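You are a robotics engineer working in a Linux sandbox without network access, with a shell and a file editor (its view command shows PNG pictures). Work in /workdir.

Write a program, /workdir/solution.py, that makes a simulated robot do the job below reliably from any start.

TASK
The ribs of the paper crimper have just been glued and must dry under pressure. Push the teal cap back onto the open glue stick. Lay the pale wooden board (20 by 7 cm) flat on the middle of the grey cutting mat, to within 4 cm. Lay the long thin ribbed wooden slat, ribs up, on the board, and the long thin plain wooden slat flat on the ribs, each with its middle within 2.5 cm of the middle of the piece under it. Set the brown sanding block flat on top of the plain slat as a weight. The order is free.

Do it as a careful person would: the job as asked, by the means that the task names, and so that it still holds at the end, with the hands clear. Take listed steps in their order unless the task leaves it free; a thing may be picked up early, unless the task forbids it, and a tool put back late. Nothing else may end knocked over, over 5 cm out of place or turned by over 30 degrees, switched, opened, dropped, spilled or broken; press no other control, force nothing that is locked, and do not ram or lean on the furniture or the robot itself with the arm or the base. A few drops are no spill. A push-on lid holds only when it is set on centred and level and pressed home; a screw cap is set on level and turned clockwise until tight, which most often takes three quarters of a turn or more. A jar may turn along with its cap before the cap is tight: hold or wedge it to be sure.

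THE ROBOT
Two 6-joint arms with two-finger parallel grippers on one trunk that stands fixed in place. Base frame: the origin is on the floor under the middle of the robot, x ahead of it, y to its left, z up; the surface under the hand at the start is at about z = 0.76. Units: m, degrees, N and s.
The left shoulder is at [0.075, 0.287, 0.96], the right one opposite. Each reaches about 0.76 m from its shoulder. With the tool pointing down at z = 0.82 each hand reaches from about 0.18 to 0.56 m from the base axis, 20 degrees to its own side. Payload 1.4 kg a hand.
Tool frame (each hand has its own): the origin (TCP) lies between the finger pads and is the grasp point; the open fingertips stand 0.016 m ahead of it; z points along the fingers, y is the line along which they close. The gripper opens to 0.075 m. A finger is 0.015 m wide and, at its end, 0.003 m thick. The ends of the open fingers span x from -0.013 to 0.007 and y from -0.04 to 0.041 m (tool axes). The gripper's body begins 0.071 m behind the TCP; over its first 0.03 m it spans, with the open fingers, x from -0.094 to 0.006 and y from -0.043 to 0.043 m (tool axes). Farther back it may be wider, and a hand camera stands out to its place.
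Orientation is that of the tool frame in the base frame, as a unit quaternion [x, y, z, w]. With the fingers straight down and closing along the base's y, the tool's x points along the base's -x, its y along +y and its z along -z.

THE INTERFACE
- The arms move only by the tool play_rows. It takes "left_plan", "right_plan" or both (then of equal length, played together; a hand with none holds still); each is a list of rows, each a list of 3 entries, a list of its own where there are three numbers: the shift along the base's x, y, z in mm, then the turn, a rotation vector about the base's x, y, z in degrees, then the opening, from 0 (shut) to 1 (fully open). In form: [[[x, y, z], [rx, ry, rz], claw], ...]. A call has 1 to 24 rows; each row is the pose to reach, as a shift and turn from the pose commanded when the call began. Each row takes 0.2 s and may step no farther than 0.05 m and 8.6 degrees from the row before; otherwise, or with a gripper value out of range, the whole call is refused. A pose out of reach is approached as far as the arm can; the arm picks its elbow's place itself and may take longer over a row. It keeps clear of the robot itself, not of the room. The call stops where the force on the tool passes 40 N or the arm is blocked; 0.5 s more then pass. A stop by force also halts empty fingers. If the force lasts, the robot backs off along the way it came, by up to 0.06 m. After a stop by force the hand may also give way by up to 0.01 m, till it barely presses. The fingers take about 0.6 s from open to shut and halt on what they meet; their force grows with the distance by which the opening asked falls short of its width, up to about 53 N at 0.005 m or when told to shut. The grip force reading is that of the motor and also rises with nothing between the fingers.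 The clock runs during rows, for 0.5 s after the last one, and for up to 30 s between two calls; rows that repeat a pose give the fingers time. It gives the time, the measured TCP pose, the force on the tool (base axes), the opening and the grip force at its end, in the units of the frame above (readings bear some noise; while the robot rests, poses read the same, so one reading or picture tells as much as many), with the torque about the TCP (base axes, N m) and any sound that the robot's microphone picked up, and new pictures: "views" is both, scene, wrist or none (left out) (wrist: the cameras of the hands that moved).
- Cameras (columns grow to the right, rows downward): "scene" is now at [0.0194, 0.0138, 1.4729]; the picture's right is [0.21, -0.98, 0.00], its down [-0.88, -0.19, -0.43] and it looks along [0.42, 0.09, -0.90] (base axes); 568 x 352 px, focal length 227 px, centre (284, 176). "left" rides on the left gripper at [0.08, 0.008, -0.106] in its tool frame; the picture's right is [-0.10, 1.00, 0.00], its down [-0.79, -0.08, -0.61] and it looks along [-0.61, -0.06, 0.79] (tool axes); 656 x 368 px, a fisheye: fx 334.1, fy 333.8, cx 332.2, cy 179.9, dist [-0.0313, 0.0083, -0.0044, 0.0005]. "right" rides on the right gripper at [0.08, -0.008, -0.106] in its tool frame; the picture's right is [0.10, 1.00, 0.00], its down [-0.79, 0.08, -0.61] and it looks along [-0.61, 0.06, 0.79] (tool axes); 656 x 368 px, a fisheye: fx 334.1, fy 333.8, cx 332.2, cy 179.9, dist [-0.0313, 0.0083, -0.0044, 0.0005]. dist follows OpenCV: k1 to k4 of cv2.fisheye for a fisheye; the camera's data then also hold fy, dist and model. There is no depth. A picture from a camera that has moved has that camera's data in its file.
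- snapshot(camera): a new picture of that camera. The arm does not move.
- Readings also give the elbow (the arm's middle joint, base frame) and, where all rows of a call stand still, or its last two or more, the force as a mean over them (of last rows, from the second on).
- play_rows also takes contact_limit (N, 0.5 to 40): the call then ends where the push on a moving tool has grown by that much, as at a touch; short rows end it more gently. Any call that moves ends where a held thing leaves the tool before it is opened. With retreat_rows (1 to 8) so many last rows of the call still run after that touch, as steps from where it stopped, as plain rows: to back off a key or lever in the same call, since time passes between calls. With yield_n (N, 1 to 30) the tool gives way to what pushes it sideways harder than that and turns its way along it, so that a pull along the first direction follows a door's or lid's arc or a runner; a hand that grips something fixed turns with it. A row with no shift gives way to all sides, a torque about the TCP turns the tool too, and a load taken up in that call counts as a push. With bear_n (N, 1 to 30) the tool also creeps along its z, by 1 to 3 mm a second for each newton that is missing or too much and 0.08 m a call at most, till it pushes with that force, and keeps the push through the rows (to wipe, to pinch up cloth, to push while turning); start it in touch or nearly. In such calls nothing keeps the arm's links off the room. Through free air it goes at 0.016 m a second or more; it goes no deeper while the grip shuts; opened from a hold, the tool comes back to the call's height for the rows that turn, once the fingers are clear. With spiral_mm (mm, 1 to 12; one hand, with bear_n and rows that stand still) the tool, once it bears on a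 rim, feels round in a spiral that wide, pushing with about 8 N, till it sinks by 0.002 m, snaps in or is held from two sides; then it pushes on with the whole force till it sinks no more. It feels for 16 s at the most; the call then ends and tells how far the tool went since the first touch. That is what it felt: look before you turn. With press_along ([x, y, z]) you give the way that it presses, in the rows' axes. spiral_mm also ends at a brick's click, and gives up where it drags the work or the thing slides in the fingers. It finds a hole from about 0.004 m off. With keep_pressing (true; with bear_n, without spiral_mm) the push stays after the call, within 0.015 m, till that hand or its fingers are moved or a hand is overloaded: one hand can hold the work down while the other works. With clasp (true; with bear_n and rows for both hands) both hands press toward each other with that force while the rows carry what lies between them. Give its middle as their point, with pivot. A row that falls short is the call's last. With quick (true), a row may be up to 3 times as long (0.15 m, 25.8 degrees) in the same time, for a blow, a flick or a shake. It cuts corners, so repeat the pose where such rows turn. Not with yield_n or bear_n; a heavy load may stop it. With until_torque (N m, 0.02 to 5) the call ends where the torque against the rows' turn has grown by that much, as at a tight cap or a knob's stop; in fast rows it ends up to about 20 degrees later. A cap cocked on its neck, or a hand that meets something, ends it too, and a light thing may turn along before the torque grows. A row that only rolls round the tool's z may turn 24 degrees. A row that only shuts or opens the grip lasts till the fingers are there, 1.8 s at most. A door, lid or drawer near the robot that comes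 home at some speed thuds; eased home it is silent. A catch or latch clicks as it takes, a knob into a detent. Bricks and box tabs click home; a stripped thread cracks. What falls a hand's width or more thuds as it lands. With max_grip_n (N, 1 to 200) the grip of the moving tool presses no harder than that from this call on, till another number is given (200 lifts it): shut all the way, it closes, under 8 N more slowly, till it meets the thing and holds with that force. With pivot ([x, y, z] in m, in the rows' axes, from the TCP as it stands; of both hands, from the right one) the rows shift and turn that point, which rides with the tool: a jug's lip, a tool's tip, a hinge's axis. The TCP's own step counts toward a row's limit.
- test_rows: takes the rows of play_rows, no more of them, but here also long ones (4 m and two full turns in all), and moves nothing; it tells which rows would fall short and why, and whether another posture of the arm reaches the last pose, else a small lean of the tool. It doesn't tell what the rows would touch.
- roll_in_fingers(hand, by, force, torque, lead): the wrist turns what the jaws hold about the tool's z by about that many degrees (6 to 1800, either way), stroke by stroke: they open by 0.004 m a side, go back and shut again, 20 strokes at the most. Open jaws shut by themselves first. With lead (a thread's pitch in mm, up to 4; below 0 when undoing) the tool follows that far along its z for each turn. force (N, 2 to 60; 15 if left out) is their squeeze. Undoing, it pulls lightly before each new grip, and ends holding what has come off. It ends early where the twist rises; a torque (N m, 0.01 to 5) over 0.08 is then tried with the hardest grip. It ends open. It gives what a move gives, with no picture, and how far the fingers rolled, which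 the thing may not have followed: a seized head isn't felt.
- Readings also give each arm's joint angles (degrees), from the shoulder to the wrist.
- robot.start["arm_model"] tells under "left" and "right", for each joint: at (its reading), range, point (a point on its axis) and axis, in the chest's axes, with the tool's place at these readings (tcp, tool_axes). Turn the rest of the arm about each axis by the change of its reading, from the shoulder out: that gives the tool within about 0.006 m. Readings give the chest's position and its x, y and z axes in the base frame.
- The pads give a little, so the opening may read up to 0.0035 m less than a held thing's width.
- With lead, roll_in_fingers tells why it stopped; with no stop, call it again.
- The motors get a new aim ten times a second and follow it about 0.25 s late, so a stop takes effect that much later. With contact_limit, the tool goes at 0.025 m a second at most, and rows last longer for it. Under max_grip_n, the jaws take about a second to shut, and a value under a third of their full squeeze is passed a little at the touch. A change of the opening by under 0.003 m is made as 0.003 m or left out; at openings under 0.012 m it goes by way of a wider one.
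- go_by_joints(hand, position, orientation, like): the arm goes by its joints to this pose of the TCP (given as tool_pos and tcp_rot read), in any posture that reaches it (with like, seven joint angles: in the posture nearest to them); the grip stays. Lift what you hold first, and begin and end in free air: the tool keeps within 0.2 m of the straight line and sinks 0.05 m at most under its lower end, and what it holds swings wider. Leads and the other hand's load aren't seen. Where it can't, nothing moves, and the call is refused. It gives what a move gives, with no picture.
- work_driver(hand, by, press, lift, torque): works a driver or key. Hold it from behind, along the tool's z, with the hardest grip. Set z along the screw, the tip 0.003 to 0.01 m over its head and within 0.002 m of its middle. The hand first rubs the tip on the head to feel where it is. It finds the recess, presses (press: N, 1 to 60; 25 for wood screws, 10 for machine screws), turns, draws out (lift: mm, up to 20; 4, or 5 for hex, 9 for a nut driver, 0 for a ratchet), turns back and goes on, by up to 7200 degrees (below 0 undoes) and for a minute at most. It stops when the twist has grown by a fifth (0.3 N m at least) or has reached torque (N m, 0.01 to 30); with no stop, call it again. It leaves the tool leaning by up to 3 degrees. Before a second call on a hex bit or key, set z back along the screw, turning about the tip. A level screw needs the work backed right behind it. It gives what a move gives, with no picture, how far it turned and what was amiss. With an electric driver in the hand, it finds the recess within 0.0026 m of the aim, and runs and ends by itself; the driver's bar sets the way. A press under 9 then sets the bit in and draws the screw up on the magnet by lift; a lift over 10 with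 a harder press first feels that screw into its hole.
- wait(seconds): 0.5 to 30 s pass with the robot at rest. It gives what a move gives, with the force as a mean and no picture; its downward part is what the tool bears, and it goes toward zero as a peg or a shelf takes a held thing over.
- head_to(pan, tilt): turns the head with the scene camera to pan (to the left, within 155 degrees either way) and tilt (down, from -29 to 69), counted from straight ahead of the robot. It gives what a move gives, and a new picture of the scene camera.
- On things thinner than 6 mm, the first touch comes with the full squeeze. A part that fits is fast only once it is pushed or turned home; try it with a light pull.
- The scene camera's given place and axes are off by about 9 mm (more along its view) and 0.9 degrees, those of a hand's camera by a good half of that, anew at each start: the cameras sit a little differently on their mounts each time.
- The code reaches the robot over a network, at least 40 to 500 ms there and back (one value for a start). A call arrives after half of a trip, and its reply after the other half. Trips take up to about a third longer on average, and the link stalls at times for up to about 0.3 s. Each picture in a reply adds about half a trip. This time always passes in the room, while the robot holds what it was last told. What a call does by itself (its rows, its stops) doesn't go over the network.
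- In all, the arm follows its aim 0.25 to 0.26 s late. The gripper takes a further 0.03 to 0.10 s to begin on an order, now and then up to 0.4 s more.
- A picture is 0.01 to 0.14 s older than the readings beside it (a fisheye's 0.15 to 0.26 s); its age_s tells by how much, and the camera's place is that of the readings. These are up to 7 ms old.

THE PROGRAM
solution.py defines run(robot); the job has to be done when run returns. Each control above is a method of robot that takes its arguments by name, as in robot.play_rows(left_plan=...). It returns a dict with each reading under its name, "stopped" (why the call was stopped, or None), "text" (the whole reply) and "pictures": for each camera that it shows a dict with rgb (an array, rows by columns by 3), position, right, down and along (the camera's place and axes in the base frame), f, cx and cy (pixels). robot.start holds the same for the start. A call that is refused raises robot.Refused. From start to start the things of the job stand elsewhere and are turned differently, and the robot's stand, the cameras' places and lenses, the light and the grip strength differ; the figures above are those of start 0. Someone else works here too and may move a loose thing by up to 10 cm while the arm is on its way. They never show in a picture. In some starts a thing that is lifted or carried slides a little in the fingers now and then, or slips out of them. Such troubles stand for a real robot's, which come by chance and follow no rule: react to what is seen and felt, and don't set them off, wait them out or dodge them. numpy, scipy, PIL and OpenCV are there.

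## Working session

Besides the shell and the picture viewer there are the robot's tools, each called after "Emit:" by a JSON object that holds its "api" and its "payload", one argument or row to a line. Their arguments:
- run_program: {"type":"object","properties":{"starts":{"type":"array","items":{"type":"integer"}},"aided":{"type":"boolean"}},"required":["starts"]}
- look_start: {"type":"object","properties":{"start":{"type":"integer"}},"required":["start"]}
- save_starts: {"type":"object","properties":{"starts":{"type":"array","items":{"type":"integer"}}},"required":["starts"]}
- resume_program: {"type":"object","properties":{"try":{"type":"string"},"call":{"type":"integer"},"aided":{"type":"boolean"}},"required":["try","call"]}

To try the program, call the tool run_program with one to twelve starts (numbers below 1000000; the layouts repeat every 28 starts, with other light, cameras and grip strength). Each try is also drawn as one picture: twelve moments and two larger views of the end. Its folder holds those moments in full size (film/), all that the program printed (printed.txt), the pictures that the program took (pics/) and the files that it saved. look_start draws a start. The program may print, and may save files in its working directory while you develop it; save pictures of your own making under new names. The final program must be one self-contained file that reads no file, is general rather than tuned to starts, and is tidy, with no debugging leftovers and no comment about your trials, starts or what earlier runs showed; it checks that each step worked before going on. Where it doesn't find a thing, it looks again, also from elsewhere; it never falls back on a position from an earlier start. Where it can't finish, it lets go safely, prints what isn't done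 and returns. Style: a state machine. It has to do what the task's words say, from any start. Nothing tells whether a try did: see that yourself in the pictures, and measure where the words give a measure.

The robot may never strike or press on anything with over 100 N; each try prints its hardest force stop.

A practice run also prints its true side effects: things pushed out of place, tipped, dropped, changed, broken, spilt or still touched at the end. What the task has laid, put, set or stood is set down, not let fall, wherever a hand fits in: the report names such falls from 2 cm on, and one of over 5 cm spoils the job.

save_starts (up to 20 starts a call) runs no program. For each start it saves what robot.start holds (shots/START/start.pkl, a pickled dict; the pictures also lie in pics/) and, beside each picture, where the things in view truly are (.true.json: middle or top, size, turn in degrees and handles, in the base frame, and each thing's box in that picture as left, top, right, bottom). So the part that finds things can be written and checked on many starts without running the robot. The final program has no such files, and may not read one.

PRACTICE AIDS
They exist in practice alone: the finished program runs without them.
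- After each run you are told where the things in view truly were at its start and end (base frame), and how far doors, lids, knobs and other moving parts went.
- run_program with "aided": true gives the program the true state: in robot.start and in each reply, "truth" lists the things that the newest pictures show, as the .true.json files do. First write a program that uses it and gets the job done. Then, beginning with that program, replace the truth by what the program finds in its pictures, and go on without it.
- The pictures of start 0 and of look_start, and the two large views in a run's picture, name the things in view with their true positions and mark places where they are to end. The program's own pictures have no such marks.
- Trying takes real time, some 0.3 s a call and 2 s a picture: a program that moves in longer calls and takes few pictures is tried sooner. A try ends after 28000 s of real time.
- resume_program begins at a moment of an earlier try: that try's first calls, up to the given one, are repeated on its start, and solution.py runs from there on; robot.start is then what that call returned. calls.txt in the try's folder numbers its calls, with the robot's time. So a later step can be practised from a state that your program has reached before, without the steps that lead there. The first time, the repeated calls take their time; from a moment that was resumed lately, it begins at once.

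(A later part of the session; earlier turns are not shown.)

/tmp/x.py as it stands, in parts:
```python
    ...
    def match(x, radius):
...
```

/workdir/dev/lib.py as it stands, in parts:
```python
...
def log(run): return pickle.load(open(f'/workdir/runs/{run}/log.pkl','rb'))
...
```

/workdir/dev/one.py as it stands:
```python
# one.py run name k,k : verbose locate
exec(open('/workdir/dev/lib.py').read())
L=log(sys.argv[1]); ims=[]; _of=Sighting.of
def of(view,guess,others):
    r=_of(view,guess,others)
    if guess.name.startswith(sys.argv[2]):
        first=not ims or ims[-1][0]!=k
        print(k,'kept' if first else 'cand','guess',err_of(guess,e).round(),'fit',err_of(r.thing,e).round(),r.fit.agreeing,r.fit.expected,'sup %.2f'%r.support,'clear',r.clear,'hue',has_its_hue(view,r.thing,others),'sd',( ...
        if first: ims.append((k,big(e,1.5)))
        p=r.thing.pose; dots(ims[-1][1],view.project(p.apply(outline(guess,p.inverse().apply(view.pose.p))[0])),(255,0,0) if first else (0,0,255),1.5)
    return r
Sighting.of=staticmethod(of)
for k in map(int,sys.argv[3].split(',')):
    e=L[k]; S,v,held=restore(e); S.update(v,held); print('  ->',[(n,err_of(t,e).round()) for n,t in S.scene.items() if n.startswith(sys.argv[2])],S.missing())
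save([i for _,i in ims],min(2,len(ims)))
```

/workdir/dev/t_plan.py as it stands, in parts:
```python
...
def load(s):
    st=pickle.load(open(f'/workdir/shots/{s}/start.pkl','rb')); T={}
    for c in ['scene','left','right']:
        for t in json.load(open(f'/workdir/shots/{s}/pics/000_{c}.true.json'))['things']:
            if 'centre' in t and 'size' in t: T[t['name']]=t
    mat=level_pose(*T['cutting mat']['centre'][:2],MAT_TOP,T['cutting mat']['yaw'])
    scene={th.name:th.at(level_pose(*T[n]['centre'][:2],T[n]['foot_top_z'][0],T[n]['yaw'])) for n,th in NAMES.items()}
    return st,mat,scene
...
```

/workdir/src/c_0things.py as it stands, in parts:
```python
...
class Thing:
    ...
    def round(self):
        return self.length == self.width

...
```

```bash
cd /workdir && cat src/b_camera.py; cat dev/t_update.py dev/lib.py
```

```text
# ---------------------------------------------------------------- pictures

class View:
    """One picture with its lens and its camera's pose."""

    def __init__(self, picture):
        axes = np.array([picture["right"], picture["down"], picture["along"]]).T
        self.pose = Pose(np.array(picture["position"], float), Rotation.from_matrix(axes).as_matrix())
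        self.focal = np.array([picture["f"], picture.get("fy", picture["f"])], float)
        self.centre = np.array([picture["cx"], picture["cy"]], float) - 0.5
        self.fisheye = picture.get("dist")
        self.close = self.fisheye is not None
        self.rgb = cv2.GaussianBlur(np.asarray(picture["rgb"], np.float32), (0, 0), 0.6)
        red, green, blue = cv2.split(self.rgb)
        self.light = (red + green + blue) / 3
        self.yellow = (red + green - 2 * blue) / (red + green + 20)
        self.hidden = np.zeros(self.light.shape, np.float32)

    def balance(self, white):
        """Reckons the pixels' hues against the colour in which the mat's ground appears.

        Overexposed pixels are warmer than they read.
        """
        red, green, blue = cv2.split(self.rgb * (white.mean() / white).astype(np.float32) + 8)
        self.blue = np.log(blue / green)
        self.red = np.maximum(np.log(red / green) + 0.27 * self.blue, np.where(self.rgb[..., 0] > 252, 0, -0.4), dtype=np.float32)
        self.blue = np.where(self.rgb[..., 1] > 252, np.minimum(self.blue, np.maximum(1.6 * self.blue, -0.3)), self.blue)
        self.contrasts = cv2.merge([self.light, 2.0 * (red - green), 1.5 * (blue - green)])
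        self.likenesses = {}

    def likeness(self, hue):
        if hue not in self.likenesses:
            red, red_spread, blue, blue_spread = hue
            self.likenesses[hue] = np.clip(2 - np.hypot((self.red - red) / red_spread, (self.blue - blue) / blue_spread), 0, 1)
        return self.likenesses[hue]

    def _distort(self, angle):
        k, square = self.fisheye, angle * angle
        return 1 + square * (k[0] + square * (k[1] + square * (k[2] + square * k[3])))

    def project(self, points, pose=None):
        pose = pose or self.pose
        local = (np.asarray(points) - pose.p) @ pose.R
        if self.fisheye is None:
            return local[..., :2] / np.maximum(local[..., 2:], 1e-3) * self.focal + self.centre
        radius = np.hypot(local[..., 0], local[..., 1]) + 1e-12
        angle = np.minimum(np.arctan2(radius, local[..., 2]), 1.6)
        return local[..., :2] * (angle * self._distort(angle) / radius)[..., None] * self.focal + self.centre

    def rays(self, pixels):
        flat = (np.asarray(pixels, float) - self.centre) / self.focal
        if self.fisheye is None:
            return unit(np.concatenate([flat, np.ones_like(flat[..., :1])], -1)) @ self.pose.R.T
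        radius = np.linalg.norm(flat, axis=-1, keepdims=True) + 1e-12
        angle = radius
        for _ in range(5):
            angle = radius / self._distort(angle)
        return np.concatenate([flat * np.sin(angle) / radius, np.cos(angle)], -1) @ self.pose.R.T

    def grain(self, point):
        """Metres that a pixel spans at this point."""
        return norm(point - self.pose.p) / self.focal[0]

    def faces(self, point):
        """Whether this is a hand's picture with the point well away from its sides."""
        return self.close and abs(self.project(point)[0] - self.centre[0]) < 0.5 * self.focal[0]

    def at_height(self, pixels, z):
        """Where the pixels' rays meet a level plane."""
        rays = self.rays(pixels)
        return self.pose.p + rays * ((z - self.pose.p[2]) / np.minimum(rays[..., 2:], -1e-3))

    def sample(self, image, pixels, outside=0.0):
        shape = pixels.shape[:-1]
        count = int(np.prod(shape))
        grid = np.zeros((max(1, -(-count // 1024)) * 1024, 2), np.float32)
        grid[:count] = pixels.reshape(-1, 2)
        values = cv2.remap(image, grid.reshape(-1, 1024, 2), None, cv2.INTER_LINEAR,
                           borderMode=cv2.BORDER_CONSTANT, borderValue=(outside,) * 4)
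        return values.reshape((-1,) + image.shape[2:])[:count].reshape(shape + image.shape[2:])

    def shows(self, pixels):
        return self.sample(self.hidden, pixels, outside=1.0) < 0.01

    def hide(self, outline, margin):
        """Marks the convex hull of these pixels as covered."""
        hull = cv2.convexHull(np.clip(outline, -3000, 3000).round().astype(np.int32))
        cv2.fillConvexPoly(self.hidden, hull, 1.0)
        cv2.polylines(self.hidden, [hull], True, 1.0, 2 * margin)


def plane_grid(frame, half_x, half_y, step):
    """Points of a frame's xy plane; columns run along its x, rows along its y."""
    xs, ys = (step * np.arange(-round(half / step), round(half / step) + 1) for half in (half_x, half_y))
    x, y = np.meshgrid(xs, ys)
    return frame.apply(np.stack([x, y, np.zeros_like(x)], -1))


def image_normals(view, points, tangents, outward, pose=None):
    """Pixels of points on an edge, its normals in the picture, and pixels per mm along them."""
    pixels = view.project(points, pose)
    along = unit(view.project(points + 1e-3 * tangents, pose) - pixels)
    normals = np.stack([-along[:, 1], along[:, 0]], 1)
    scale = ((view.project(points + 1e-3 * outward, pose) - pixels) * normals).sum(1)
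    return pixels, normals * np.where(scale < 0, -1, 1)[:, None], abs(scale)


class Profiles:
    """Short scan lines across expected edges."""

    STEP = 0.5
    SPAN = 4

    def __init__(self, view, pixels, normals, radius):
        self.view = view
        offsets = np.arange(-radius - self.SPAN * self.STEP, radius + (self.SPAN + 0.5) * self.STEP, self.STEP)
        self.offsets = offsets[self.SPAN:-self.SPAN]
        line = pixels[:, None] + offsets[:, None] * normals[:, None]
        sideways = np.stack([-normals[:, 1], normals[:, 0]], 1)[:, None]
        self.grid = np.stack([line + k * sideways for k in (-1.5, 0, 1.5)])
        shown = view.shows(line)
        self.shown = self.at(shown, -4) & self.at(shown, 0) & self.at(shown, 4)

    def read(self, image):
        return self.view.sample(image, self.grid).mean(0)

    def at(self, values, shift):
        return values[:, self.SPAN + shift:values.shape[1] - self.SPAN + shift]

    def rise(self, values):
        return (self.at(values, 4) + self.at(values, 2) - self.at(values, -2) - self.at(values, -4)) / 2

    def dip(self, values):
        return np.minimum(self.at(values, 4), self.at(values, -4)) - self.at(values, 0)

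    def peaks(self, response):
        """Whether each line has a peak, and how far along it that lies."""
        response = np.where(self.shown, response, 0)
        best = np.clip(response.argmax(1), 1, response.shape[1] - 2)
        before, top, after = (response[np.arange(len(best)), best + k] for k in (-1, 0, 1))
        found = (top > 1) & (top >= np.maximum(before, after)) & (np.minimum(before, after) > 0)
        fine = np.clip((before - after) / (2 * np.minimum(before - 2 * top + after, -1e-6)), -0.5, 0.5)
        return found, self.offsets[best] + self.STEP * fine


@dataclass
class Marks:
    """Points on the edges that a picture should show."""

    pixels: callable      # from the state that is fitted
    normals: np.ndarray
    respond: callable     # from Profiles; 1 is the least response that counts
    weights: np.ndarray   # marks of less than half weight need not be found


@dataclass
class Fit:
    x: np.ndarray
    information: np.ndarray
    agreeing: int = 0
    expected: int = 0
    bonus: int = 0

    @property
    def share(self):
        return self.agreeing / max(self.expected, 1)

    @property
    def support(self):
        """Marks for it less marks against it."""
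        return 2 * self.agreeing - self.expected


def best_step(scan, response, slope, prior, radius):
    """The step of the state that puts most marks on edges, by a random search that narrows."""
    gain = np.where(scan.shown, np.clip(response - 0.5, 0, 1.5), 0.4)
    random, steps, width = np.random.default_rng(0), np.zeros((1, len(prior))), radius / 2
    while width > 0.7:
        size = 1 + 2 * round(width * 0.4 / scan.STEP)
        soft = uniform_filter1d(maximum_filter1d(gain, size, axis=1), size, axis=1)
        spread = np.linalg.cholesky(np.linalg.inv(prior / 2 + slope.T @ slope / len(slope) / width ** 2))
        tried = steps[:, None] + random.normal(size=(len(steps), 2000 // len(steps), len(prior))) @ spread.T
        steps = np.r_[steps, tried.reshape(-1, len(prior))]
        columns = np.rint((steps @ slope.T - scan.offsets[0]) / scan.STEP).astype(int)
        scores = np.where((columns >= 0) & (columns < soft.shape[1]), soft[np.arange(len(slope)), columns % soft.shape[1]], 0.2)
        scores = scores.sum(1) - len(slope) * 0.004 * ((steps @ prior) * steps).sum(1)
        steps, width = steps[np.argsort(-scores)[:16]], width / 1.7
    return steps[0]


def fit_edges(view, marks_at, covariance, steps, start=None, noise=1.5):
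    """Finds the state, likely within `covariance` of zero, at which the marks lie on the picture's edges."""
    prior = np.linalg.inv(covariance)
    x = np.zeros(len(prior)) if start is None else start
    for radius in (None, 4, 3, 2):
        marks = marks_at(x, radius)
        if len(marks.weights) < 6:
            return Fit(x, np.zeros_like(prior))
        pixels, slope = jacobian(marks.pixels, x, steps)
        slope = (slope * marks.normals[..., None]).sum(1)
        if radius is None:
            reach = np.clip(3.5 * np.sqrt(((slope @ covariance) * slope).sum(1)).mean(), 5, 40).round()
            scan = Profiles(view, pixels, marks.normals, 1.3 * reach // 1)
            x = x + best_step(scan, marks.respond(scan), slope, prior, reach)
            continue
        scan = Profiles(view, pixels, marks.normals, radius)
        found, offsets = scan.peaks(marks.respond(scan))
        miss = -offsets
        for cut in np.maximum(radius * np.array([1.0, 0.7, 0.5]), 1.3):
            weight = found * marks.weights * np.clip(1 - (miss / cut) ** 2, 0, 1) ** 2 / noise ** 2
            information = slope.T @ (slope * weight[:, None])
            step = -np.linalg.solve(information + prior, slope.T @ (weight * miss) + prior @ x)
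            x, miss = x + step, miss + slope @ step
    counted, hit = (marks.weights >= 0.5) & scan.shown[:, len(scan.offsets) // 2], found & (abs(miss) < 1.5)
    return Fit(x, information, int((counted & hit).sum()), int(counted.sum()), int((hit & ~counted).sum()))


# t_update.py runs... : replays update on every log entry, reports things that are wrong afterwards
exec(open('/workdir/dev/lib.py').read())
for run in sys.argv[1:]:
    L=log(run); out=[]
    for k,e in enumerate(L):
        if 'cutting mat' not in e['T'] or f'look {k} {e["cam"][0]} uncal' in open(f'/workdir/runs/{run}/out.txt').read(): continue
        S,v,held=restore(e); before=dict(S.scene); d0=set(S.doubted); S.update(v,held)
        for n,t in S.scene.items():
            if held and n==held.name or not any(NAMES[q].name==n and q in e['T'] for q in NAMES): continue
            er=err_of(t,e); bad=(abs(er[:4])>[10,6,3.5,3]).any()
            was=n in before and (abs(err_of(before[n],e)[:4])>[10,6,3.5,3]).any()
            if n in S.doubted:
                if n not in d0: out.append(f'{k}{e["cam"][0]} {n[:6]} doubted'+('(right)' if was else '(WRONGLY)'))
            elif bad and not was: out.append(f'{k}{e["cam"][0]} {n[:6]} SPOILT {er.round()}')
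            elif was and not bad and n not in d0: out.append(f'{k}{e["cam"][0]} {n[:6]} fixed')
    print(run,len(L),'; '.join(out),flush=True)
import sys,json,pickle,time,glob
exec(''.join(open(f).read() for f in sorted(glob.glob('/workdir/src/[a-g]_*.py'))))
np.set_printoptions(precision=3,suppress=True,linewidth=200)
NAMES={'scrap board':BOARD,'three-rib crimper slat':RIBBED,'spare slat':PLAIN,'sanding block':BLOCK,'glue stick':STICK,'glue stick cap':CAP}
def log(run): return pickle.load(open(f'/workdir/runs/{run}/log.pkl','rb'))
def pic(e):
    p=dict(e['pic']); p['rgb']=cv2.imdecode(np.frombuffer(p['rgb'],np.uint8),1); return p
def view(e):
    v=View(pic(e))
    if 'pose' in e: v.pose=Pose(*e['pose'])
    return v
def true_mat(e):
    t=e['T']['cutting mat']; return level_pose(*t['centre'][:2],MAT_TOP,t['yaw'])
def true_scene(e):
    out={}
    for n,th in NAMES.items():
        if n in e['T']:
            t=e['T'][n]; z=t['centre'][2]-(.089 if th is STICK else th.height)/2
            out[th.name]=th.at(level_pose(*t['centre'][:2],z,t['yaw']))
    return out
def dots(im,px,col,sc):
    for p in px.reshape(-1,2):
        if np.all(abs(p)<3000): cv2.circle(im,tuple(int(round(c)) for c in (p+.5)*sc*4-2),3,col,-1,cv2.LINE_AA,2)
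def big(e,sc): return cv2.resize(pic(e)['rgb'],None,fx=sc,fy=sc,interpolation=cv2.INTER_CUBIC)
def save(ims,cols,path='/tmp/m.png'):
    h=max(i.shape[0] for i in ims); w=max(i.shape[1] for i in ims)
    ims=[cv2.copyMakeBorder(i,0,h-i.shape[0],0,w-i.shape[1],0) for i in ims]
    while len(ims)%cols: ims.append(ims[0]*0)
    cv2.imwrite(path,np.vstack([np.hstack(ims[i:i+cols]) for i in range(0,len(ims),cols)])[...,::-1])
def restore(e):
    """Sight state before the picture, the prepared view, the held thing"""
    S=Sight(None); S.mat=Pose(*e['mat']); S.capped=e['capped']; S.doubted=set(e['doubted']); S.whites=dict(e['whites'])
    S.scene={n:KINDS[n].at(Pose(*p)) for n,p in e['scene'].items()}
    v=view(e); v.hidden=np.unpackbits(e['hidden'])[:v.light.size].reshape(v.light.shape).astype(np.float32)
    held=e['held'] and KINDS[e['held'][0]].at(Pose(*e['tool'])@Pose(*e['held'][1:]).inverse())
    S.balance(v,e['cam'],S.things(held)); return S,v,held
def truth_of(name,e):
    k=next(k for k,v in NAMES.items() if v.name==name); mat=Pose(*e['mat']); t=e['T'][k]; tm=true_mat(e)
    return mat@level_pose(0,0,0,round((tm.yaw-mat.yaw)/180)*180)@tm.inverse()@level_pose(*t['centre'],t['yaw']),t.get('tilt',0)
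def err_of(th,e):
    p,tilt=truth_of(th.name,e); c=th.pose.apply([0,0,(.089 if th.name==STICK.name else th.height)/2])
    return np.r_[(c-p.p)@(np.eye(3) if th.round else p.R)*1e3,0 if th.round else wrap(th.pose.yaw-p.yaw,180),tilt]
```

```bash
cd /workdir && python3 dev/one.py 026_start63 glue 48 && cp /tmp/m.png /tmp/m1.png; python3 dev/one.py 026_start63 ribbed 37,43 && python3 -c "
import cv2,numpy as np
a=cv2.imread('/tmp/m1.png');b=cv2.imread('/tmp/m.png');cv2.imwrite('/tmp/m.png',np.hstack([a,b[:,:984]]))"
```

```text
48 kept guess [ 0. -0.  0.  0.  0.] fit [-0. -1.  0.  0.  0.] 0 0 sup 0.00 clear False hue True sd [1000. 1000.]
48 cand guess [ 30. -26.   0.   0.   0.] fit [ 26. -29.   0.   0.   0.] 8 9 sup 0.56 clear False hue True sd [995.9  44.8]
48 cand guess [ 45. -41.   0.   0.   0.] fit [ 42. -46.   0.   0.   0.] 13 13 sup 1.04 clear True hue True sd [1.3 0.2]
48 cand guess [17. -9.  0.  0.  0.] fit [ 12. -13.   0.   0.   0.] 6 7 sup 0.40 clear False hue True sd [994.   44.9]
48 cand guess [-2. 15.  0.  0.  0.] fit [-11.  11.   0.   0.   0.] 0 0 sup 0.00 clear False hue True sd [1000. 1000.]
  -> [('glue stick', array([ 42., -46.,   0.,   0.,   0.]))] []
37 kept guess [ 0. -0.  0. -0.  0.] fit [0. 1. 0. 0. 0.] 24 85 sup -1.30 clear False hue False sd [0.7 0.3]
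37 cand guess [-6. -3.  0. -4.  0.] fit [-6.  4.  0. -2.  0.] 22 71 sup -0.95 clear False hue False sd [2.4 0.4]
37 cand guess [ 0. 15.  0.  8.  0.] fit [0. 8. 0. 1. 0.] 20 48 sup -0.28 clear False hue False sd [0.9 0.4]
  -> [('ribbed slat', array([ 0., -0.,  0., -0.,  0.]))] ['ribbed slat']
43 kept guess [ 0. -0.  0. -0.  0.] fit [-1.  0.  0. -0.  0.] 66 72 sup 2.10 clear True hue False sd [1.3 0.1]
43 cand guess [-3. -0.  0. -1.  0.] fit [-1.  0.  0. -0.  0.] 67 72 sup 2.17 clear True hue False sd [1.3 0.1]
43 cand guess [239. 158. -12.  54.   0.] fit [238. 158. -12.  54.   0.] 1 24 sup -0.77 clear False hue False sd [1000.     7.2]
  -> [('ribbed slat', array([ 0., -0.,  0., -0.,  0.]))] ['ribbed slat']
```

View /tmp/m.png

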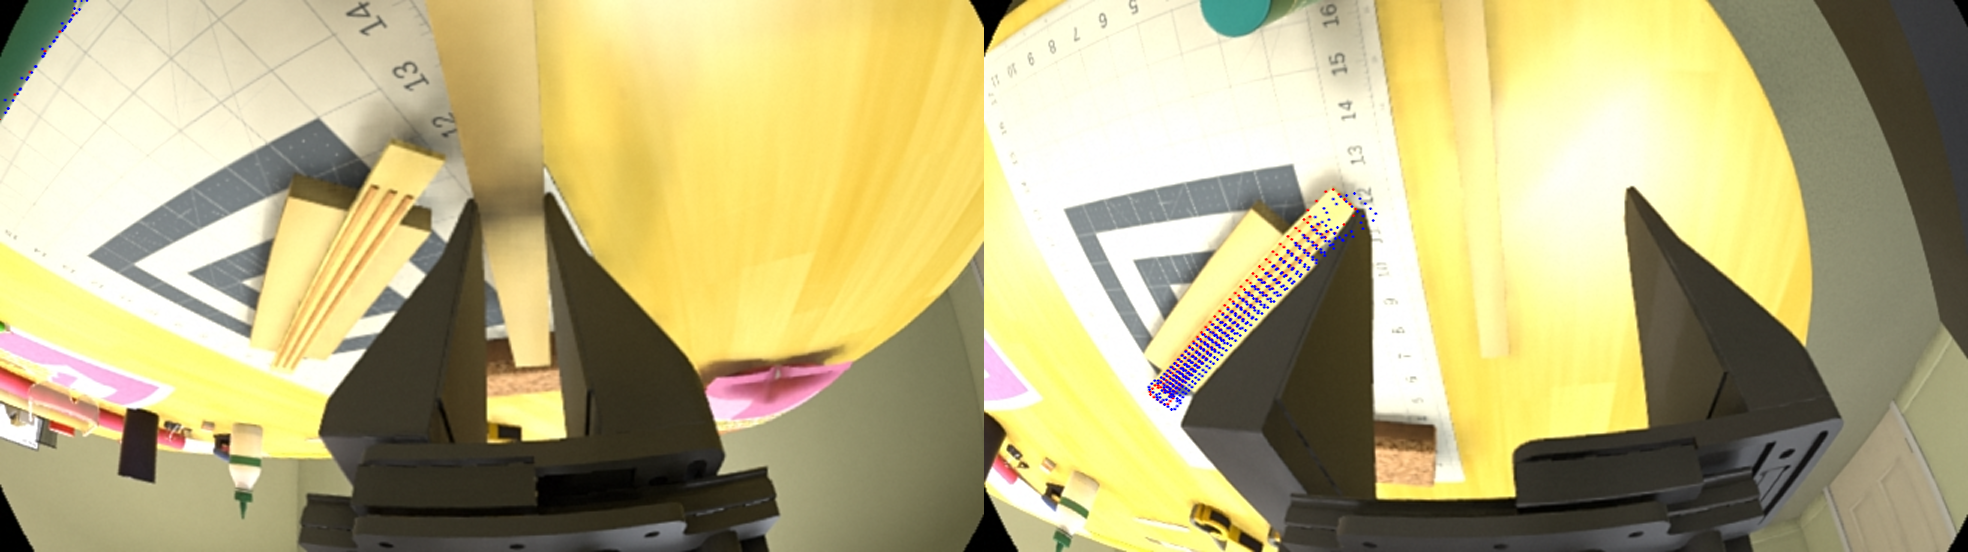

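```bash
cd /workdir && cat > dev/t_jump.py <<'EOF'
import glob,re,pickle,numpy as np
rows=[]
for r in sorted(glob.glob('/workdir/runs/02[0-9]_*')):
    try: L=pickle.load(open(r+'/log.pkl','rb'))
    except Exception: continue
    for l in open(r+'/out.txt'):
        m=re.match(r'\s+look (\d+) ([lr]) (\w+) (\d+)/(\d+) j([\d.]+)',l)
        if m and int(m[1])>3:
            e=L[int(m[1])]; rows.append((r[-11:],int(m[1]),m[3],e['joints'],float(m[6]),int(m[4]),e['tool'][0]))
el=np.array([r[3][2] for r in rows]); j=np.array([r[4] for r in rows])
for a,b in [(0,25),(25,30),(30,35),(35,40),(40,50),(50,70),(70,100),(100,150)]:
    m=(el>=a)&(el<b)
    if m.any(): print(a,b,m.sum(),np.percentile(j[m],[50,90,100]).round(1))
np.set_printoptions(precision=1,suppress=True,linewidth=200)
for r in rows:
    if r[3][2]<36 or r[4]>7: print(r[0],r[1],r[2],r[3],r[4],r[5])
EOF
python3 dev/t_jump.py
```

```text
0 25 5 [ 3.4  9.8 10. ]
25 30 36 [ 1.8  6.6 26.6]
30 35 111 [1.2 2.7 9.4]
35 40 187 [1.3 2.5 4.8]
40 50 479 [1.2 2.3 8. ]
50 70 842 [ 1.1  2.  16.2]
70 100 887 [ 1.1  2.2 25.4]
100 150 547 [1.  2.2 5. ]
020_start34 33 carry [48.1 74.7 24.3 67.5 91.4  8.3] 1.8 133
020_start38 18 relea [ 37.2  68.2  32.9  69.2  69.1 -71.5] 1.5 247
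020_start38 28 relea [ 37.4  59.5  32.6  76.8  82.7 -36.9] 1.5 316
020_start38 39 appro [18.5 59.3 33.  79.8 91.  13. ] 2.7 250
020_start42 18 relea [ 29.8  67.8  35.8  63.5  60.8 -62.5] 1.0 267
020_start42 21 appro [ -0.5  74.1  30.4  39.1  59.1 -32.6] 2.4 189
020_start42 22 grasp [ -0.6  77.1  31.2  35.4  58.5 -32. ] 0.3 141
020_start42 37 relea [ 24.3  60.5  31.2  83.1  77.7 -54.5] 0.6 369
020_start42 52 relea [ 24.4  59.1  32.4  82.9  78.  -54.4] 2.3 359
020_start45 21 appro [-11.9  60.9  31.9  74.6  81.2 -29.1] 1.0 295
020_start45 22 appro [-14.8  69.4  33.4  60.2  62.8 -56.2] 0.8 219
020_start45 39 relea [ 47.2  66.9  34.6  64.5 105.3  45. ] 0.7 295
020_start45 49 relea [ 48.6  61.7  30.7  76.9 102.5  47.8] 0.6 356
020_start46 33 carry [23.8 71.9 31.7 65.3 94.9 20.3] 1.4 179
020_start46 36 relea [31.5 69.  33.8 70.1 97.7 39.3] 1.4 274
020_start46 38 appro [  0.5  59.3  34.1  79.6  86.  -23.4] 2.7 302
020_start47 27 appro [ -7.2  59.2  30.6  75.3  80.8 -24.7] 3.0 281
020_start47 48 appro [13.2 67.4 35.9 72.5 86.7 52.9] 1.9 97
020_start47 59 carry [36.5 66.4 36.  67.6 98.6 36.1] 1.9 211
020_start47 61 relea [36.6 67.5 30.6 71.7 98.7 36.1] 0.8 262
020_start47 62 relea [39.1 58.9 34.9 79.6 96.7 39.2] 1.3 325
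020_start48 38 relea [ 36.1  57.4  35.   80.4  88.9 -14.1] 2.4 335
020_start48 39 appro [ 17.2  57.1  34.9  75.5  78.8 -48.5] 1.2 371
020_start48 46 relea [ 36.   57.7  33.6  81.3  89.3 -14.3] 1.2 366
020_start49 14 appro [31.9 71.7 35.2 28.8 78.5 -1.9] 2.2 122
020_start49 30 relea [ 30.4  60.3  30.8  80.9  87.1 -15.1] 1.2 319
020_start49 39 appro [64.  57.3 35.4 69.6 96.  18.2] 2.4 257
020_start49 40 appro [63.6 72.7 27.9 51.  99.  16.6] 1.8 202
020_start49 41 grasp [63.6 73.1 33.3 45.7 99.4 16.7] 2.0 186
021_start50 39 relea [ 42.2  59.7  33.4  82.4 103.1  61.9] 0.3 330
021_start50 47 relea [ 42.2  58.   35.7  81.3 103.   62.1] 0.5 350
021_start51 5 searc [20.1 59.4 29.1 85.  89.7 -0.5] 26.6 413
021_start51 6 searc [38.2 31.4 79.1 68.2 89.8 -0.3] 25.4 442
021_start51 28 appro [ -2.2  69.4  33.8  54.6  68.9 -41. ] 1.5 192
021_start51 29 grasp [ -2.1  72.2  34.1  51.4  68.6 -40.5] 0.2 146
021_start53 29 appro [ -2.6  58.6  34.7  73.2  76.1 -47. ] 1.1 330
021_start54 40 appro [ 13.5  58.5  33.6  75.9  80.4 -40.8] 1.9 370
021_start54 41 appro [  8.4  73.1  28.2  64.2  46.4 -74.6] 1.9 285
021_start54 42 grasp [  8.2  74.9  32.3  60.6  46.2 -75.1] 0.8 225
021_start55 31 appro [  7.9  61.2  28.9  74.9  80.  -36.9] 9.5 286
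021_start55 37 appro [  6.1  57.1  34.   73.3  79.7 -38.3] 1.6 299
021_start55 39 appro [  6.3  56.6  34.9  72.9  80.  -38.2] 1.0 298
021_start55 41 appro [  7.   60.3  30.8  72.8  79.9 -37.5] 1.0 291
021_start55 43 appro [  6.3  56.9  34.   73.7  80.  -38.1] 0.8 301
021_start55 45 appro [  6.2  56.3  35.6  72.6  80.1 -38.2] 0.4 300
021_start55 47 appro [  7.1  59.8  31.7  72.   80.2 -37.3] 0.6 291
021_start55 49 appro [  6.1  56.   34.6  73.3  79.9 -38.3] 0.7 303
021_start55 51 appro [  6.2  56.3  35.7  72.4  80.  -38.1] 0.4 300
021_start55 53 appro [  6.2  56.5  34.8  73.   79.9 -38.3] 0.2 301
021_start55 55 appro [  6.3  56.1  35.6  72.2  80.1 -37.6] 0.3 299
021_start55 57 appro [  6.3  56.2  34.6  72.7  80.2 -37.7] 0.4 303
021_start55 59 appro [  6.2  56.9  34.1  72.9  80.1 -37.7] 0.2 298
021_start55 61 appro [  6.2  57.3  33.5  73.5  80.  -37.7] 0.3 299
021_start55 63 appro [  6.3  57.4  32.8  73.5  80.1 -37.7] 0.2 300
021_start55 65 appro [  6.2  57.6  33.3  73.5  80.  -38. ] 0.2 299
021_start55 67 appro [  6.2  56.2  35.8  72.5  80.1 -37.6] 0.4 299
021_start55 69 appro [  6.1  56.3  34.9  72.9  80.  -38.1] 0.4 301
021_start55 71 appro [  6.   57.   33.8  73.6  80.  -38. ] 0.1 300
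021_start55 75 appro [  6.2  55.5  34.6  73.   80.2 -37.5] 0.8 304
021_start55 77 appro [  6.2  55.9  35.3  72.6  80.2 -37.7] 0.5 303
021_start55 79 appro [  6.2  56.3  34.9  72.6  80.1 -37.6] 0.2 300
021_start55 81 appro [  6.2  56.7  33.9  73.2  80.3 -38.2] 0.3 301
021_start55 83 appro [  6.1  56.6  34.8  72.8  80.  -38.3] 0.3 297
021_start55 85 appro [  6.   56.6  34.8  73.2  79.8 -38.6] 0.3 301
021_start55 87 appro [  6.2  56.7  34.1  73.3  80.1 -37.8] 0.1 300
021_start55 89 appro [  6.3  57.1  32.5  74.1  80.1 -37.6] 0.2 297
021_start65 20 relea [ 41.9  57.3  34.9  78.5 101.5  47.8] 0.7 395
021_start65 22 appro [  3.9  71.7  35.7  36.6  61.9 -35.1] 2.1 153
021_start65 36 carry [31.6 67.7 35.3 60.2 98.6 23.8] 1.1 249
021_start65 38 relea [31.6 68.1 33.2 62.7 98.5 23.7] 0.5 266
021_start65 39 relea [32.3 57.7 34.7 79.8 95.2 25.6] 0.7 372
021_start65 40 appro [  4.9  62.7  27.1  84.7  66.9 -70. ] 1.3 328
021_start65 48 relea [32.4 61.6 29.  81.9 95.4 25.7] 1.5 379
021_start69 35 appro [  8.3  62.5  26.1  70.7  85.5 -17.5] 1.9 252
022_start55 30 appro [ -0.8  71.7  34.9  34.9  60.5 -34. ] 2.2 149
022_start55 31 grasp [ -0.7  74.9  34.5  33.   60.2 -34.4] 0.2 167
022_start56 25 carry [ 30.3  68.1  36.   62.8 100.5  27.3] 4.7 158
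022_start57 20 relea [ 31.7  59.3  28.6  83.6  82.1 -38.2] 0.5 355
022_start57 29 relea [ 21.2  61.7  27.6  84.3  63.7 -80.1] 0.9 380
022_start57 36 carry [ 34.8  67.7  34.1  62.4  76.8 -42.6] 2.4 241
022_start57 37 set_d [ 34.9  68.7  35.8  60.   76.9 -42.5] 0.6 239
022_start57 38 relea [ 35.   69.9  26.3  67.7  76.9 -42.1] 0.7 254
022_start57 40 appro [ 27.9  59.7  29.4  79.2 101.3  43.5] 0.5 253
022_start58 22 appro [  9.7  58.6  30.9  83.8  83.  -34.6] 1.5 297
022_start59 21 appro [ -5.3  61.4  27.7  82.   76.8 -51.2] 2.9 361
022_start59 39 relea [ 34.   69.9  28.2  71.6 102.8  42.8] 2.1 305
022_start59 40 relea [ 36.6  60.   29.1  83.  100.1  46.1] 1.1 360
022_start59 57 relea [ 36.4  62.3  26.   85.7 100.3  45.4] 1.3 359
022_start60 39 relea [ 37.3  58.6  32.1  82.1 100.2  48.4] 0.6 335
022_start60 49 relea [34.8 59.6 32.6 77.3 96.3 24.2] 0.9 330
022_start62 46 carry [ 51.1  67.8  28.9  63.2  75.3 -33.8] 0.6 46
022_start62 56 appro [ 15.9  71.   30.8  50.9  77.1 -23.1] 1.1 179
022_start63 21 appro [ -7.7  72.2  30.5  57.7  63.9 -52.6] 4.5 245
022_start63 22 grasp [ -7.7  74.4  30.5  55.2  63.7 -51.8] 4.1 232
022_start64 12 appro [35.2 58.5 32.  78.7 92.1 16.8] 1.4 367
022_start64 19 relea [19.8 60.2 27.6 81.5 88.8 -1.1] 1.5 391
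022_start64 34 relea [35.7 59.1 33.8 76.5 90.5  8.7] 1.1 315
022_start64 54 appro [19.  57.6 35.9 79.8 92.  24.1] 1.3 293
022_start66 18 relea [ 37.4  68.5  30.8  70.5  69.7 -71.4] 2.2 259
022_start66 28 relea [ 37.   60.7  30.4  78.   83.  -36.2] 1.8 317
022_start66 45 relea [ 30.2  59.9  33.   84.9  85.6 -41.4] 1.6 318
022_start68 13 appro [ 30.2  58.3  34.5  81.4  86.1 -43. ] 2.3 404
022_start68 29 appro [  8.8  61.1  30.9  71.2  79.9 -18.3] 2.2 264
022_start68 30 appro [  7.8  71.5  31.9  49.1  67.1 -30.2] 1.3 191
022_start68 31 grasp [  7.8  73.4  35.1  44.6  66.9 -29.7] 1.3 147
022_start68 49 appro [ 13.2  58.3  34.3  81.   80.3 -61.1] 1.0 329
022_start68 51 appro [ 15.9  58.3  35.   74.5  72.2 -57.3] 0.4 331
022_start68 52 appro [ 22.8  70.2  30.1  62.   69.8 -49. ] 3.4 244
023_start63 21 appro [ -7.7  73.   28.8  59.5  63.9 -52.2] 4.6 205
023_start63 22 grasp [ -7.5  78.5  26.2  57.   63.  -52.5] 3.4 171
023_start63 24 appro [ -6.   66.3  19.2  80.3  81.4 -31.8] 10.0 300
023_start63 25 appro [ -8.6  74.3  30.2  54.7  58.3 -51.1] 3.0 224
023_start63 33 relea [ 39.5  61.1  27.9  82.1 108.   43.9] 3.1 417
023_start63 41 relea [34.8 65.1 35.9 58.9 99.2 25.4] 0.2 322
023_start64 12 appro [34.2 57.4 34.6 77.1 89.1  0.6] 1.5 357
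023_start64 36 appro [  4.9  70.6  31.7  53.1  70.4 -39.3] 1.7 209
023_start64 62 appro [ 20.5  58.1  32.6  68.   85.4 -11.8] 1.2 268
023_start70 20 appro [  1.5  61.3  26.6  68.   78.5 -20.1] 1.9 325
023_start70 21 appro [ -0.6  73.6  32.1  37.6  58.5 -32.7] 1.4 138
023_start70 22 grasp [ -0.6  76.3  33.   34.4  58.7 -32.4] 0.2 111
023_start70 38 relea [ 37.1  66.7  35.6  63.9 114.3  55.4] 1.3 249
023_start70 40 appro [32.9 57.9 35.4 75.1 91.1 15.8] 1.3 348
023_start70 45 appro [36.2 67.8 33.4 64.8 93.5 21.1] 2.6 243
023_start70 61 searc [31.1 58.6 34.1 76.7 89.   2.1] 1.2 317
023_start70 63 searc [12.2 58.6 33.9 66.  88.6  2.1] 1.6 241
023_start70 65 searc [ 8.7 57.1 35.6 69.3 90.2  0.5] 2.0 235
023_start70 81 searc [12.3 57.9 35.1 65.2 88.8  2. ] 1.5 241
023_start70 83 searc [ 8.8 57.8 33.9 70.3 90.2  0.4] 1.8 237
023_start70 99 searc [12.2 57.7 35.8 64.8 88.7  1.8] 1.3 242
023_start70 115 searc [31.1 57.2 35.6 75.4 89.1  2.2] 1.3 320
023_start70 117 searc [12.2 58.4 34.7 65.5 88.6  1.8] 1.1 241
023_start70 119 searc [ 8.7 57.6 34.5 70.1 90.2  0.5] 1.4 237
023_start70 133 searc [31.1 57.5 35.3 75.8 89.1  2.1] 1.4 321
023_start70 135 searc [12.2 57.7 35.3 65.1 88.7  1.8] 1.4 242
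023_start70 151 searc [31.1 57.7 35.3 75.8 89.2  2.1] 1.5 318
023_start70 153 searc [12.3 57.8 34.8 65.6 88.9  1.8] 1.2 243
023_start70 155 searc [ 8.7 57.2 35.1 69.7 90.1  0.5] 1.5 237
023_start70 169 searc [31.  57.5 34.  76.3 89.1  2.1] 1.2 322
023_start70 173 searc [ 8.5 57.6 35.  69.5 89.7  0.3] 1.1 237
023_start70 189 searc [12.3 57.  35.8 64.8 88.9  1.6] 1.1 248
023_start70 207 searc [12.3 57.6 35.1 65.1 88.8  1.7] 1.1 242
023_start70 223 searc [31.1 57.1 35.2 75.6 88.9  1.8] 1.0 321
023_start70 225 searc [12.3 57.8 34.1 65.9 89.   1.6] 1.0 247
023_start70 277 searc [31.2 57.1 34.9 76.  89.1  1.8] 1.1 321
023_start70 279 searc [12.3 57.4 35.4 65.1 89.   1.6] 1.0 245
023_start70 295 searc [31.2 57.2 36.  75.2 89.2  1.7] 1.3 318
023_start70 297 searc [12.5 57.1 35.7 65.1 89.2  1.8] 1.0 247
023_start71 19 relea [39.3 61.  29.1 77.2 96.9 40.3] 4.8 362
023_start71 28 relea [37.3 59.6 31.7 74.  93.8 21.2] 1.9 336
023_start72 5 searc [15.8 61.1 30.  77.8 89.7 -0.7] 19.2 345
023_start73 21 appro [-14.6  69.4  33.5  59.9  63.3 -55.7] 1.2 222
023_start73 22 grasp [-14.9  71.2  35.8  56.3  62.8 -56.3] 0.4 174
023_start74 39 appro [60.9 59.  34.3 83.8 91.1 14.7] 1.8 305
023_start75 39 relea [ 37.   67.1  35.   58.8 104.7  35.5] 0.8 212
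023_start75 41 appro [21.5 57.  35.9 83.2 99.  60.9] 2.7 145
023_start75 45 carry [ 33.7  70.   28.1  59.8 119.1  47.2] 1.2 81
023_start78 20 appro [  9.2  60.8  30.7  66.2  80.9 -18.4] 2.2 229
023_start80 20 appro [  7.3  56.8  35.3  81.1  83.8 -33.9] 2.5 297
023_start82 5 searc [21.7 52.5 44.9 71.8 89.5 -0.9] 8.0 315
023_start82 6 searc [33.4 31.2 79.6 68.2 89.7 -0.2] 11.5 383
023_start82 26 appro [  3.2  59.6  30.1  71.8  72.5 -39.1] 3.6 348
023_start82 44 relea [42.2 60.7 28.6 83.5 96.5 38.5] 0.8 389
023_start82 46 appro [  8.3  72.9  29.1  64.1  46.5 -74.9] 1.7 268
023_start82 48 appro [ 17.4  60.2  33.   64.6  77.6 -32.6] 1.1 286
023_start82 49 appro [ 16.3  74.   29.7  44.4  56.2 -55.3] 1.2 147
023_start82 50 grasp [ 16.3  77.2  30.8  40.7  55.6 -55.4] 1.2 87
023_start82 55 relea [  8.   60.   31.7  82.7  76.4 -70.2] 1.5 366
026_start63 21 appro [ -7.6  74.3  26.5  61.   63.8 -52.1] 8.5 237
026_start63 22 grasp [ -7.6  82.1  18.9  60.5  63.1 -51.9] 9.5 203
026_start63 24 appro [ -6.   58.4  32.8  71.7  81.5 -30.9] 9.4 335
026_start63 25 appro [ -7.8  79.5  16.9  65.   62.8 -50.9] 3.4 237
026_start63 27 appro [-14.8  58.4  41.6  70.6  66.  -59.9] 7.3 371
026_start70 20 appro [  1.6  60.7  27.6  67.5  78.7 -19.7] 1.8 323
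026_start70 21 appro [ -0.4  73.2  33.5  35.9  58.8 -32.1] 1.5 135
026_start76 32 relea [35.6 56.9 35.1 73.5 88.3 85.9] 2.9 318
026_start76 42 relea [ 36.4  61.1  30.6  80.8  89.2 -12.6] 3.1 348
026_start76 43 appro [ 18.4  58.1  34.6  73.9  79.  -47.5] 1.1 350
026_start76 50 relea [ 36.5  61.6  28.2  81.9  89.4 -13. ] 2.5 372
026_start77 30 relea [ 30.   57.8  35.5  79.9  84.6 -30.4] 0.5 287
026_start77 31 appro [ 15.7  63.7  26.9  67.2  82.5 -15.6] 2.7 279
026_start77 38 relea [ 30.3  62.6  27.4  82.9  85.1 -29.7] 0.9 282
026_start77 40 appro [63.5 71.9 29.3 49.5 99.3 16.4] 1.8 197
026_start77 41 grasp [63.7 74.5 28.8 48.2 99.  16.5] 1.7 183
026_start81 29 appro [  1.4  60.5  31.2  74.1  85.3 -22.7] 1.5 216
026_start83 30 appro [ -0.9  74.4  30.   43.   63.5 -36.5] 5.9 184
026_start83 31 grasp [ -0.9  79.   23.3  44.2  63.2 -36.5] 2.8 179
026_start83 49 appro [ 17.9  56.8  35.2  81.3  89.  -42.7] 1.9 404
026_start84 5 searc [26.1 48.1 51.6 68.2 89.9 -0.4] 16.2 343
026_start84 6 searc [32.  22.1 93.3 63.9 89.8 -0.3] 11.7 402
026_start85 22 appro [  2.6  70.5  35.8  40.7  62.5 -37.4] 1.6 174
026_start85 36 carry [ 35.4  69.   32.5  60.   74.1 -41.8] 2.4 223
026_start85 38 relea [ 35.3  69.1  28.2  63.4  73.7 -41.6] 0.7 221
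026_start85 39 relea [ 30.   58.4  34.2  79.9  82.9 -49.1] 1.0 329
026_start85 47 relea [ 30.2  58.9  30.9  82.5  83.2 -49.5] 0.7 363
026_start86 4 searc [34.  35.8 72.8 70.4 89.6 -0.9] 15.1 396
026_start86 27 appro [ 11.3  59.3  33.8  80.1  83.4 -33.2] 2.0 283
026_start86 52 relea [38.9 58.9 34.6 81.6 94.7 37.3] 0.5 368
026_start87 30 relea [35.1 61.  29.  81.9 92.4 22.6] 2.5 360
026_start87 39 relea [ 34.1  69.   31.3  70.7 102.8  43. ] 2.2 300
026_start87 47 relea [  1.6  60.2  32.3  83.9  76.6 -56.6] 1.3 356
026_start88 25 appro [  8.6  58.7  35.1  76.8  85.3 -21.7] 2.1 293
026_start88 50 carry [ 39.3  54.5  34.5  77.2 114.   59.3] 0.6 202
026_start89 12 appro [17.3 25.4 93.  62.8 91.  59.8] 7.9 403
026_start89 20 appro [  7.4  59.6  32.4  74.9  86.2 -19.5] 3.7 333
```

```bash
cd /workdir && cat src/c_mat.py; ls shots | tr '\n' ' '; ls dev
```

```text
# ---------------------------------------------------------------- the mat as a landmark

INCH = 0.0254
SQUARE_EDGE, MAT_EDGE, GRID_LINE = range(3)
HEAD_DOUBT = np.diag(np.array([0.01] * 3 + [1.0] * 3) ** 2)


def mat_marks():
    """Points, normals (toward the lighter or yellower side) and kinds of the mat's edges and lines."""
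    marks = []
    frames = [((k * INCH, k * INCH), (-1) ** k, SQUARE_EDGE) for k in (1, 2, 3, 4)] + [(MAT_HALF, 1, MAT_EDGE)]
    for across, along, i in ((X, Y, 0), (Y, X, 1)):
        for (half, polarity, kind), side in itertools.product(frames, (1, -1)):
            for s in np.arange(0.004 - half[1 - i], half[1 - i] - 0.003, 0.005):
                marks.append((side * half[i] * across + s * along, side * polarity * across, kind))
        lines, cells = ((5, 8), (8, 5))[i]
        for line, cell in itertools.product(range(-lines, lines + 1), np.arange(-cells, cells) + 0.5):
            if max(abs(line), abs(cell)) > 4:
                marks += [(INCH * (line * across + (cell + s) * along), across, GRID_LINE) for s in (-0.2, 0.2)]
    return tuple(np.array(column) for column in zip(*marks))


MARK_POINTS, MARK_NORMALS, MARK_KINDS = mat_marks()


def mat_evidence(view):
    """Per pixel: looks like the mat's ground, like its dark print, like the table."""
    shown = view.hidden < 0.5
    bright = cv2.dilate(view.light * shown, np.ones((41, 41), np.uint8))
    relative = view.light / (cv2.GaussianBlur(bright, (0, 0), 12) + 1)
    classes = [(view.yellow < 0.3) & (relative > 0.72),
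               (view.yellow < 0.08) & (relative < 0.62) & (relative > 0.2),
               view.yellow > 0.42]
    return (np.stack(classes, -1) & shown[..., None]).astype(np.float32)


def search_mat(view, guess, reach, yaws, scales, step=0.004):
    """Coarse search round a guess; gives the pose at which the mat appears, and its apparent scale."""
    radius = np.hypot(*MAT_HALF) if max(abs(yaw) for yaw in yaws) > 15 else MAT_HALF + 0.025
    half = np.broadcast_to(radius, 2)
    ground = plane_grid(guess, *(half + reach), step)
    evidence = view.sample(mat_evidence(view), view.project(ground))
    best = (-np.inf,)
    for yaw, scale in itertools.product(yaws, scales):
        local = abs(plane_grid(level_pose(0, 0, 0, -yaw), *half, step)[..., :2]) / scale
        ring = local.max(-1) // INCH
        dark, inside = (ring == 1) | (ring == 3), (local < MAT_HALF).all(-1)
        rim = (local < MAT_HALF + 0.025).all(-1) & ~inside
        template = np.stack([np.select([dark, ring < 4, inside, rim], [-2, 1, 0.3, -0.5]),
                             np.select([dark, inside], [2, -2]),
                             np.select([inside, rim], [-0.3, 0.5])], -1).astype(np.float32)
        _, score, _, (column, row) = cv2.minMaxLoc(cv2.matchTemplate(evidence, template, cv2.TM_CCORR))
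        if score > best[0]:
            middle = ground[row + template.shape[0] // 2, column + template.shape[1] // 2]
            best = (score, Pose(middle, guess.R @ turn(Z, yaw)), scale)
    return best[1:]


def register(view, mat, covariance, things, search):
    """Fits the camera's pose to the mat; the fit's x is the step from view.pose."""
    points, outward = mat.apply(MARK_POINTS), MARK_NORMALS @ mat.R.T
    tangents = np.cross(outward, Z)
    uncovered = ~covered(view.pose.p, points, things, 0.005)
    start = None
    if search:
        apparent, scale = search_mat(view, mat, 0.08, (-6, -3, 0, 3, 6), (0.9, 0.95, 1, 1.05, 1.1))
        relative = apparent.inverse() @ view.pose
        start = (mat @ Pose(relative.p / scale, relative.R)).minus(view.pose)

    def marks_at(x, radius):
        pixels, normals, scale = image_normals(view, points, tangents, outward, view.pose.nudged(x))
        spacing = scale * INCH * 1000
        resolved = np.where(MARK_KINDS == GRID_LINE, (spacing > 12) & (radius in (2, 3)), spacing > 4)
        usable = view.shows(pixels) & uncovered & resolved
        kinds = MARK_KINDS[usable, None]

        def respond(scan):
            light, yellow = scan.read(view.light), scan.read(view.yellow)
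            level = np.percentile(light, 90, axis=1, keepdims=True) + 10
            grey = [scan.at(yellow, k) < 0.33 for k in (-4, 0, 4)]
            return np.select([kinds == SQUARE_EDGE, kinds == MAT_EDGE],
                             [scan.rise(light) / level / 0.15 * (grey[0] & grey[2]), scan.rise(yellow) / 0.1 * grey[0]],
                             scan.dip(light) / level / 0.015 * grey[1])

        return Marks(lambda y: view.project(points[usable], view.pose.nudged(y)), normals[usable], respond,
                     np.array([1.0, 0.5, 0.45])[kinds[:, 0]])

    return fit_edges(view, marks_at, covariance, POSE_STEPS, start)


def find_mat(view):
    """The mat's pose, taking the camera to be where it is said to be."""
    ahead = level_pose(*view.at_height(view.centre, MAT_TOP), 0)
    mat = search_mat(view, ahead, 0.25, range(-90, 90, 5), (1,), step=0.005)[0]
    fitted = view.pose.nudged(register(view, mat, HEAD_DOUBT, [], search=True).x)
    middle, first, second = view.at_height(view.project(mat.apply([0 * X, -0.1 * X, 0.1 * X]), fitted), MAT_TOP)
    return level_pose(*middle, bearing(second - first))


def mat_white(view, mat, things):
    """The colour in which the mat's ground appears; None if too little of it shows."""
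    points = mat.apply(MARK_POINTS[MARK_KINDS == GRID_LINE] + [0.008, 0.008, 0])
    pixels = view.project(points)
    colours = view.sample(view.rgb, pixels)
    bare = view.shows(pixels) & ~covered(view.pose.p, points, things, 0.01) & (view.sample(view.yellow, pixels) < 0.25)
    colours = colours[bare & (colours.max(1) < 250)]
    return np.median(colours, 0) if len(colours) > 25 else None


0 1 10 11 12 13 14 15 16 17 18 19 2 20 21 22 23 24 25 26 27 3 4 5 6 7 8 9 an1.py
an2.py
an3.py
an4.py
an5.py
base0.py
base1.py
cat.py
d1.pkl
dbg.sh
e1.py
e2.py
e3.py
e4.py
e5.py
e6.py
e7.py
fing0.py
lib.py
o.sh
one.py
par.sh
plan_all.sh
pnp0.py
replay.py
rig0.py
s_fit.py
s_rep.py
s_touch.py
show.py
t_br.py
t_cal.py
t_cand.py
t_col.py
t_fit.py
t_held.py
t_jump.py
t_mount.py
t_mover.py
t_mover2.py
t_plan.py
t_plate.py
t_red.py
t_reg.py
t_reg2.py
t_route.py
t_setdown.py
t_update.py
tracer.py
truth_sight.py
v_cand.py
v_fit.py
v_held.py
v_plate.py
vis0.py
```

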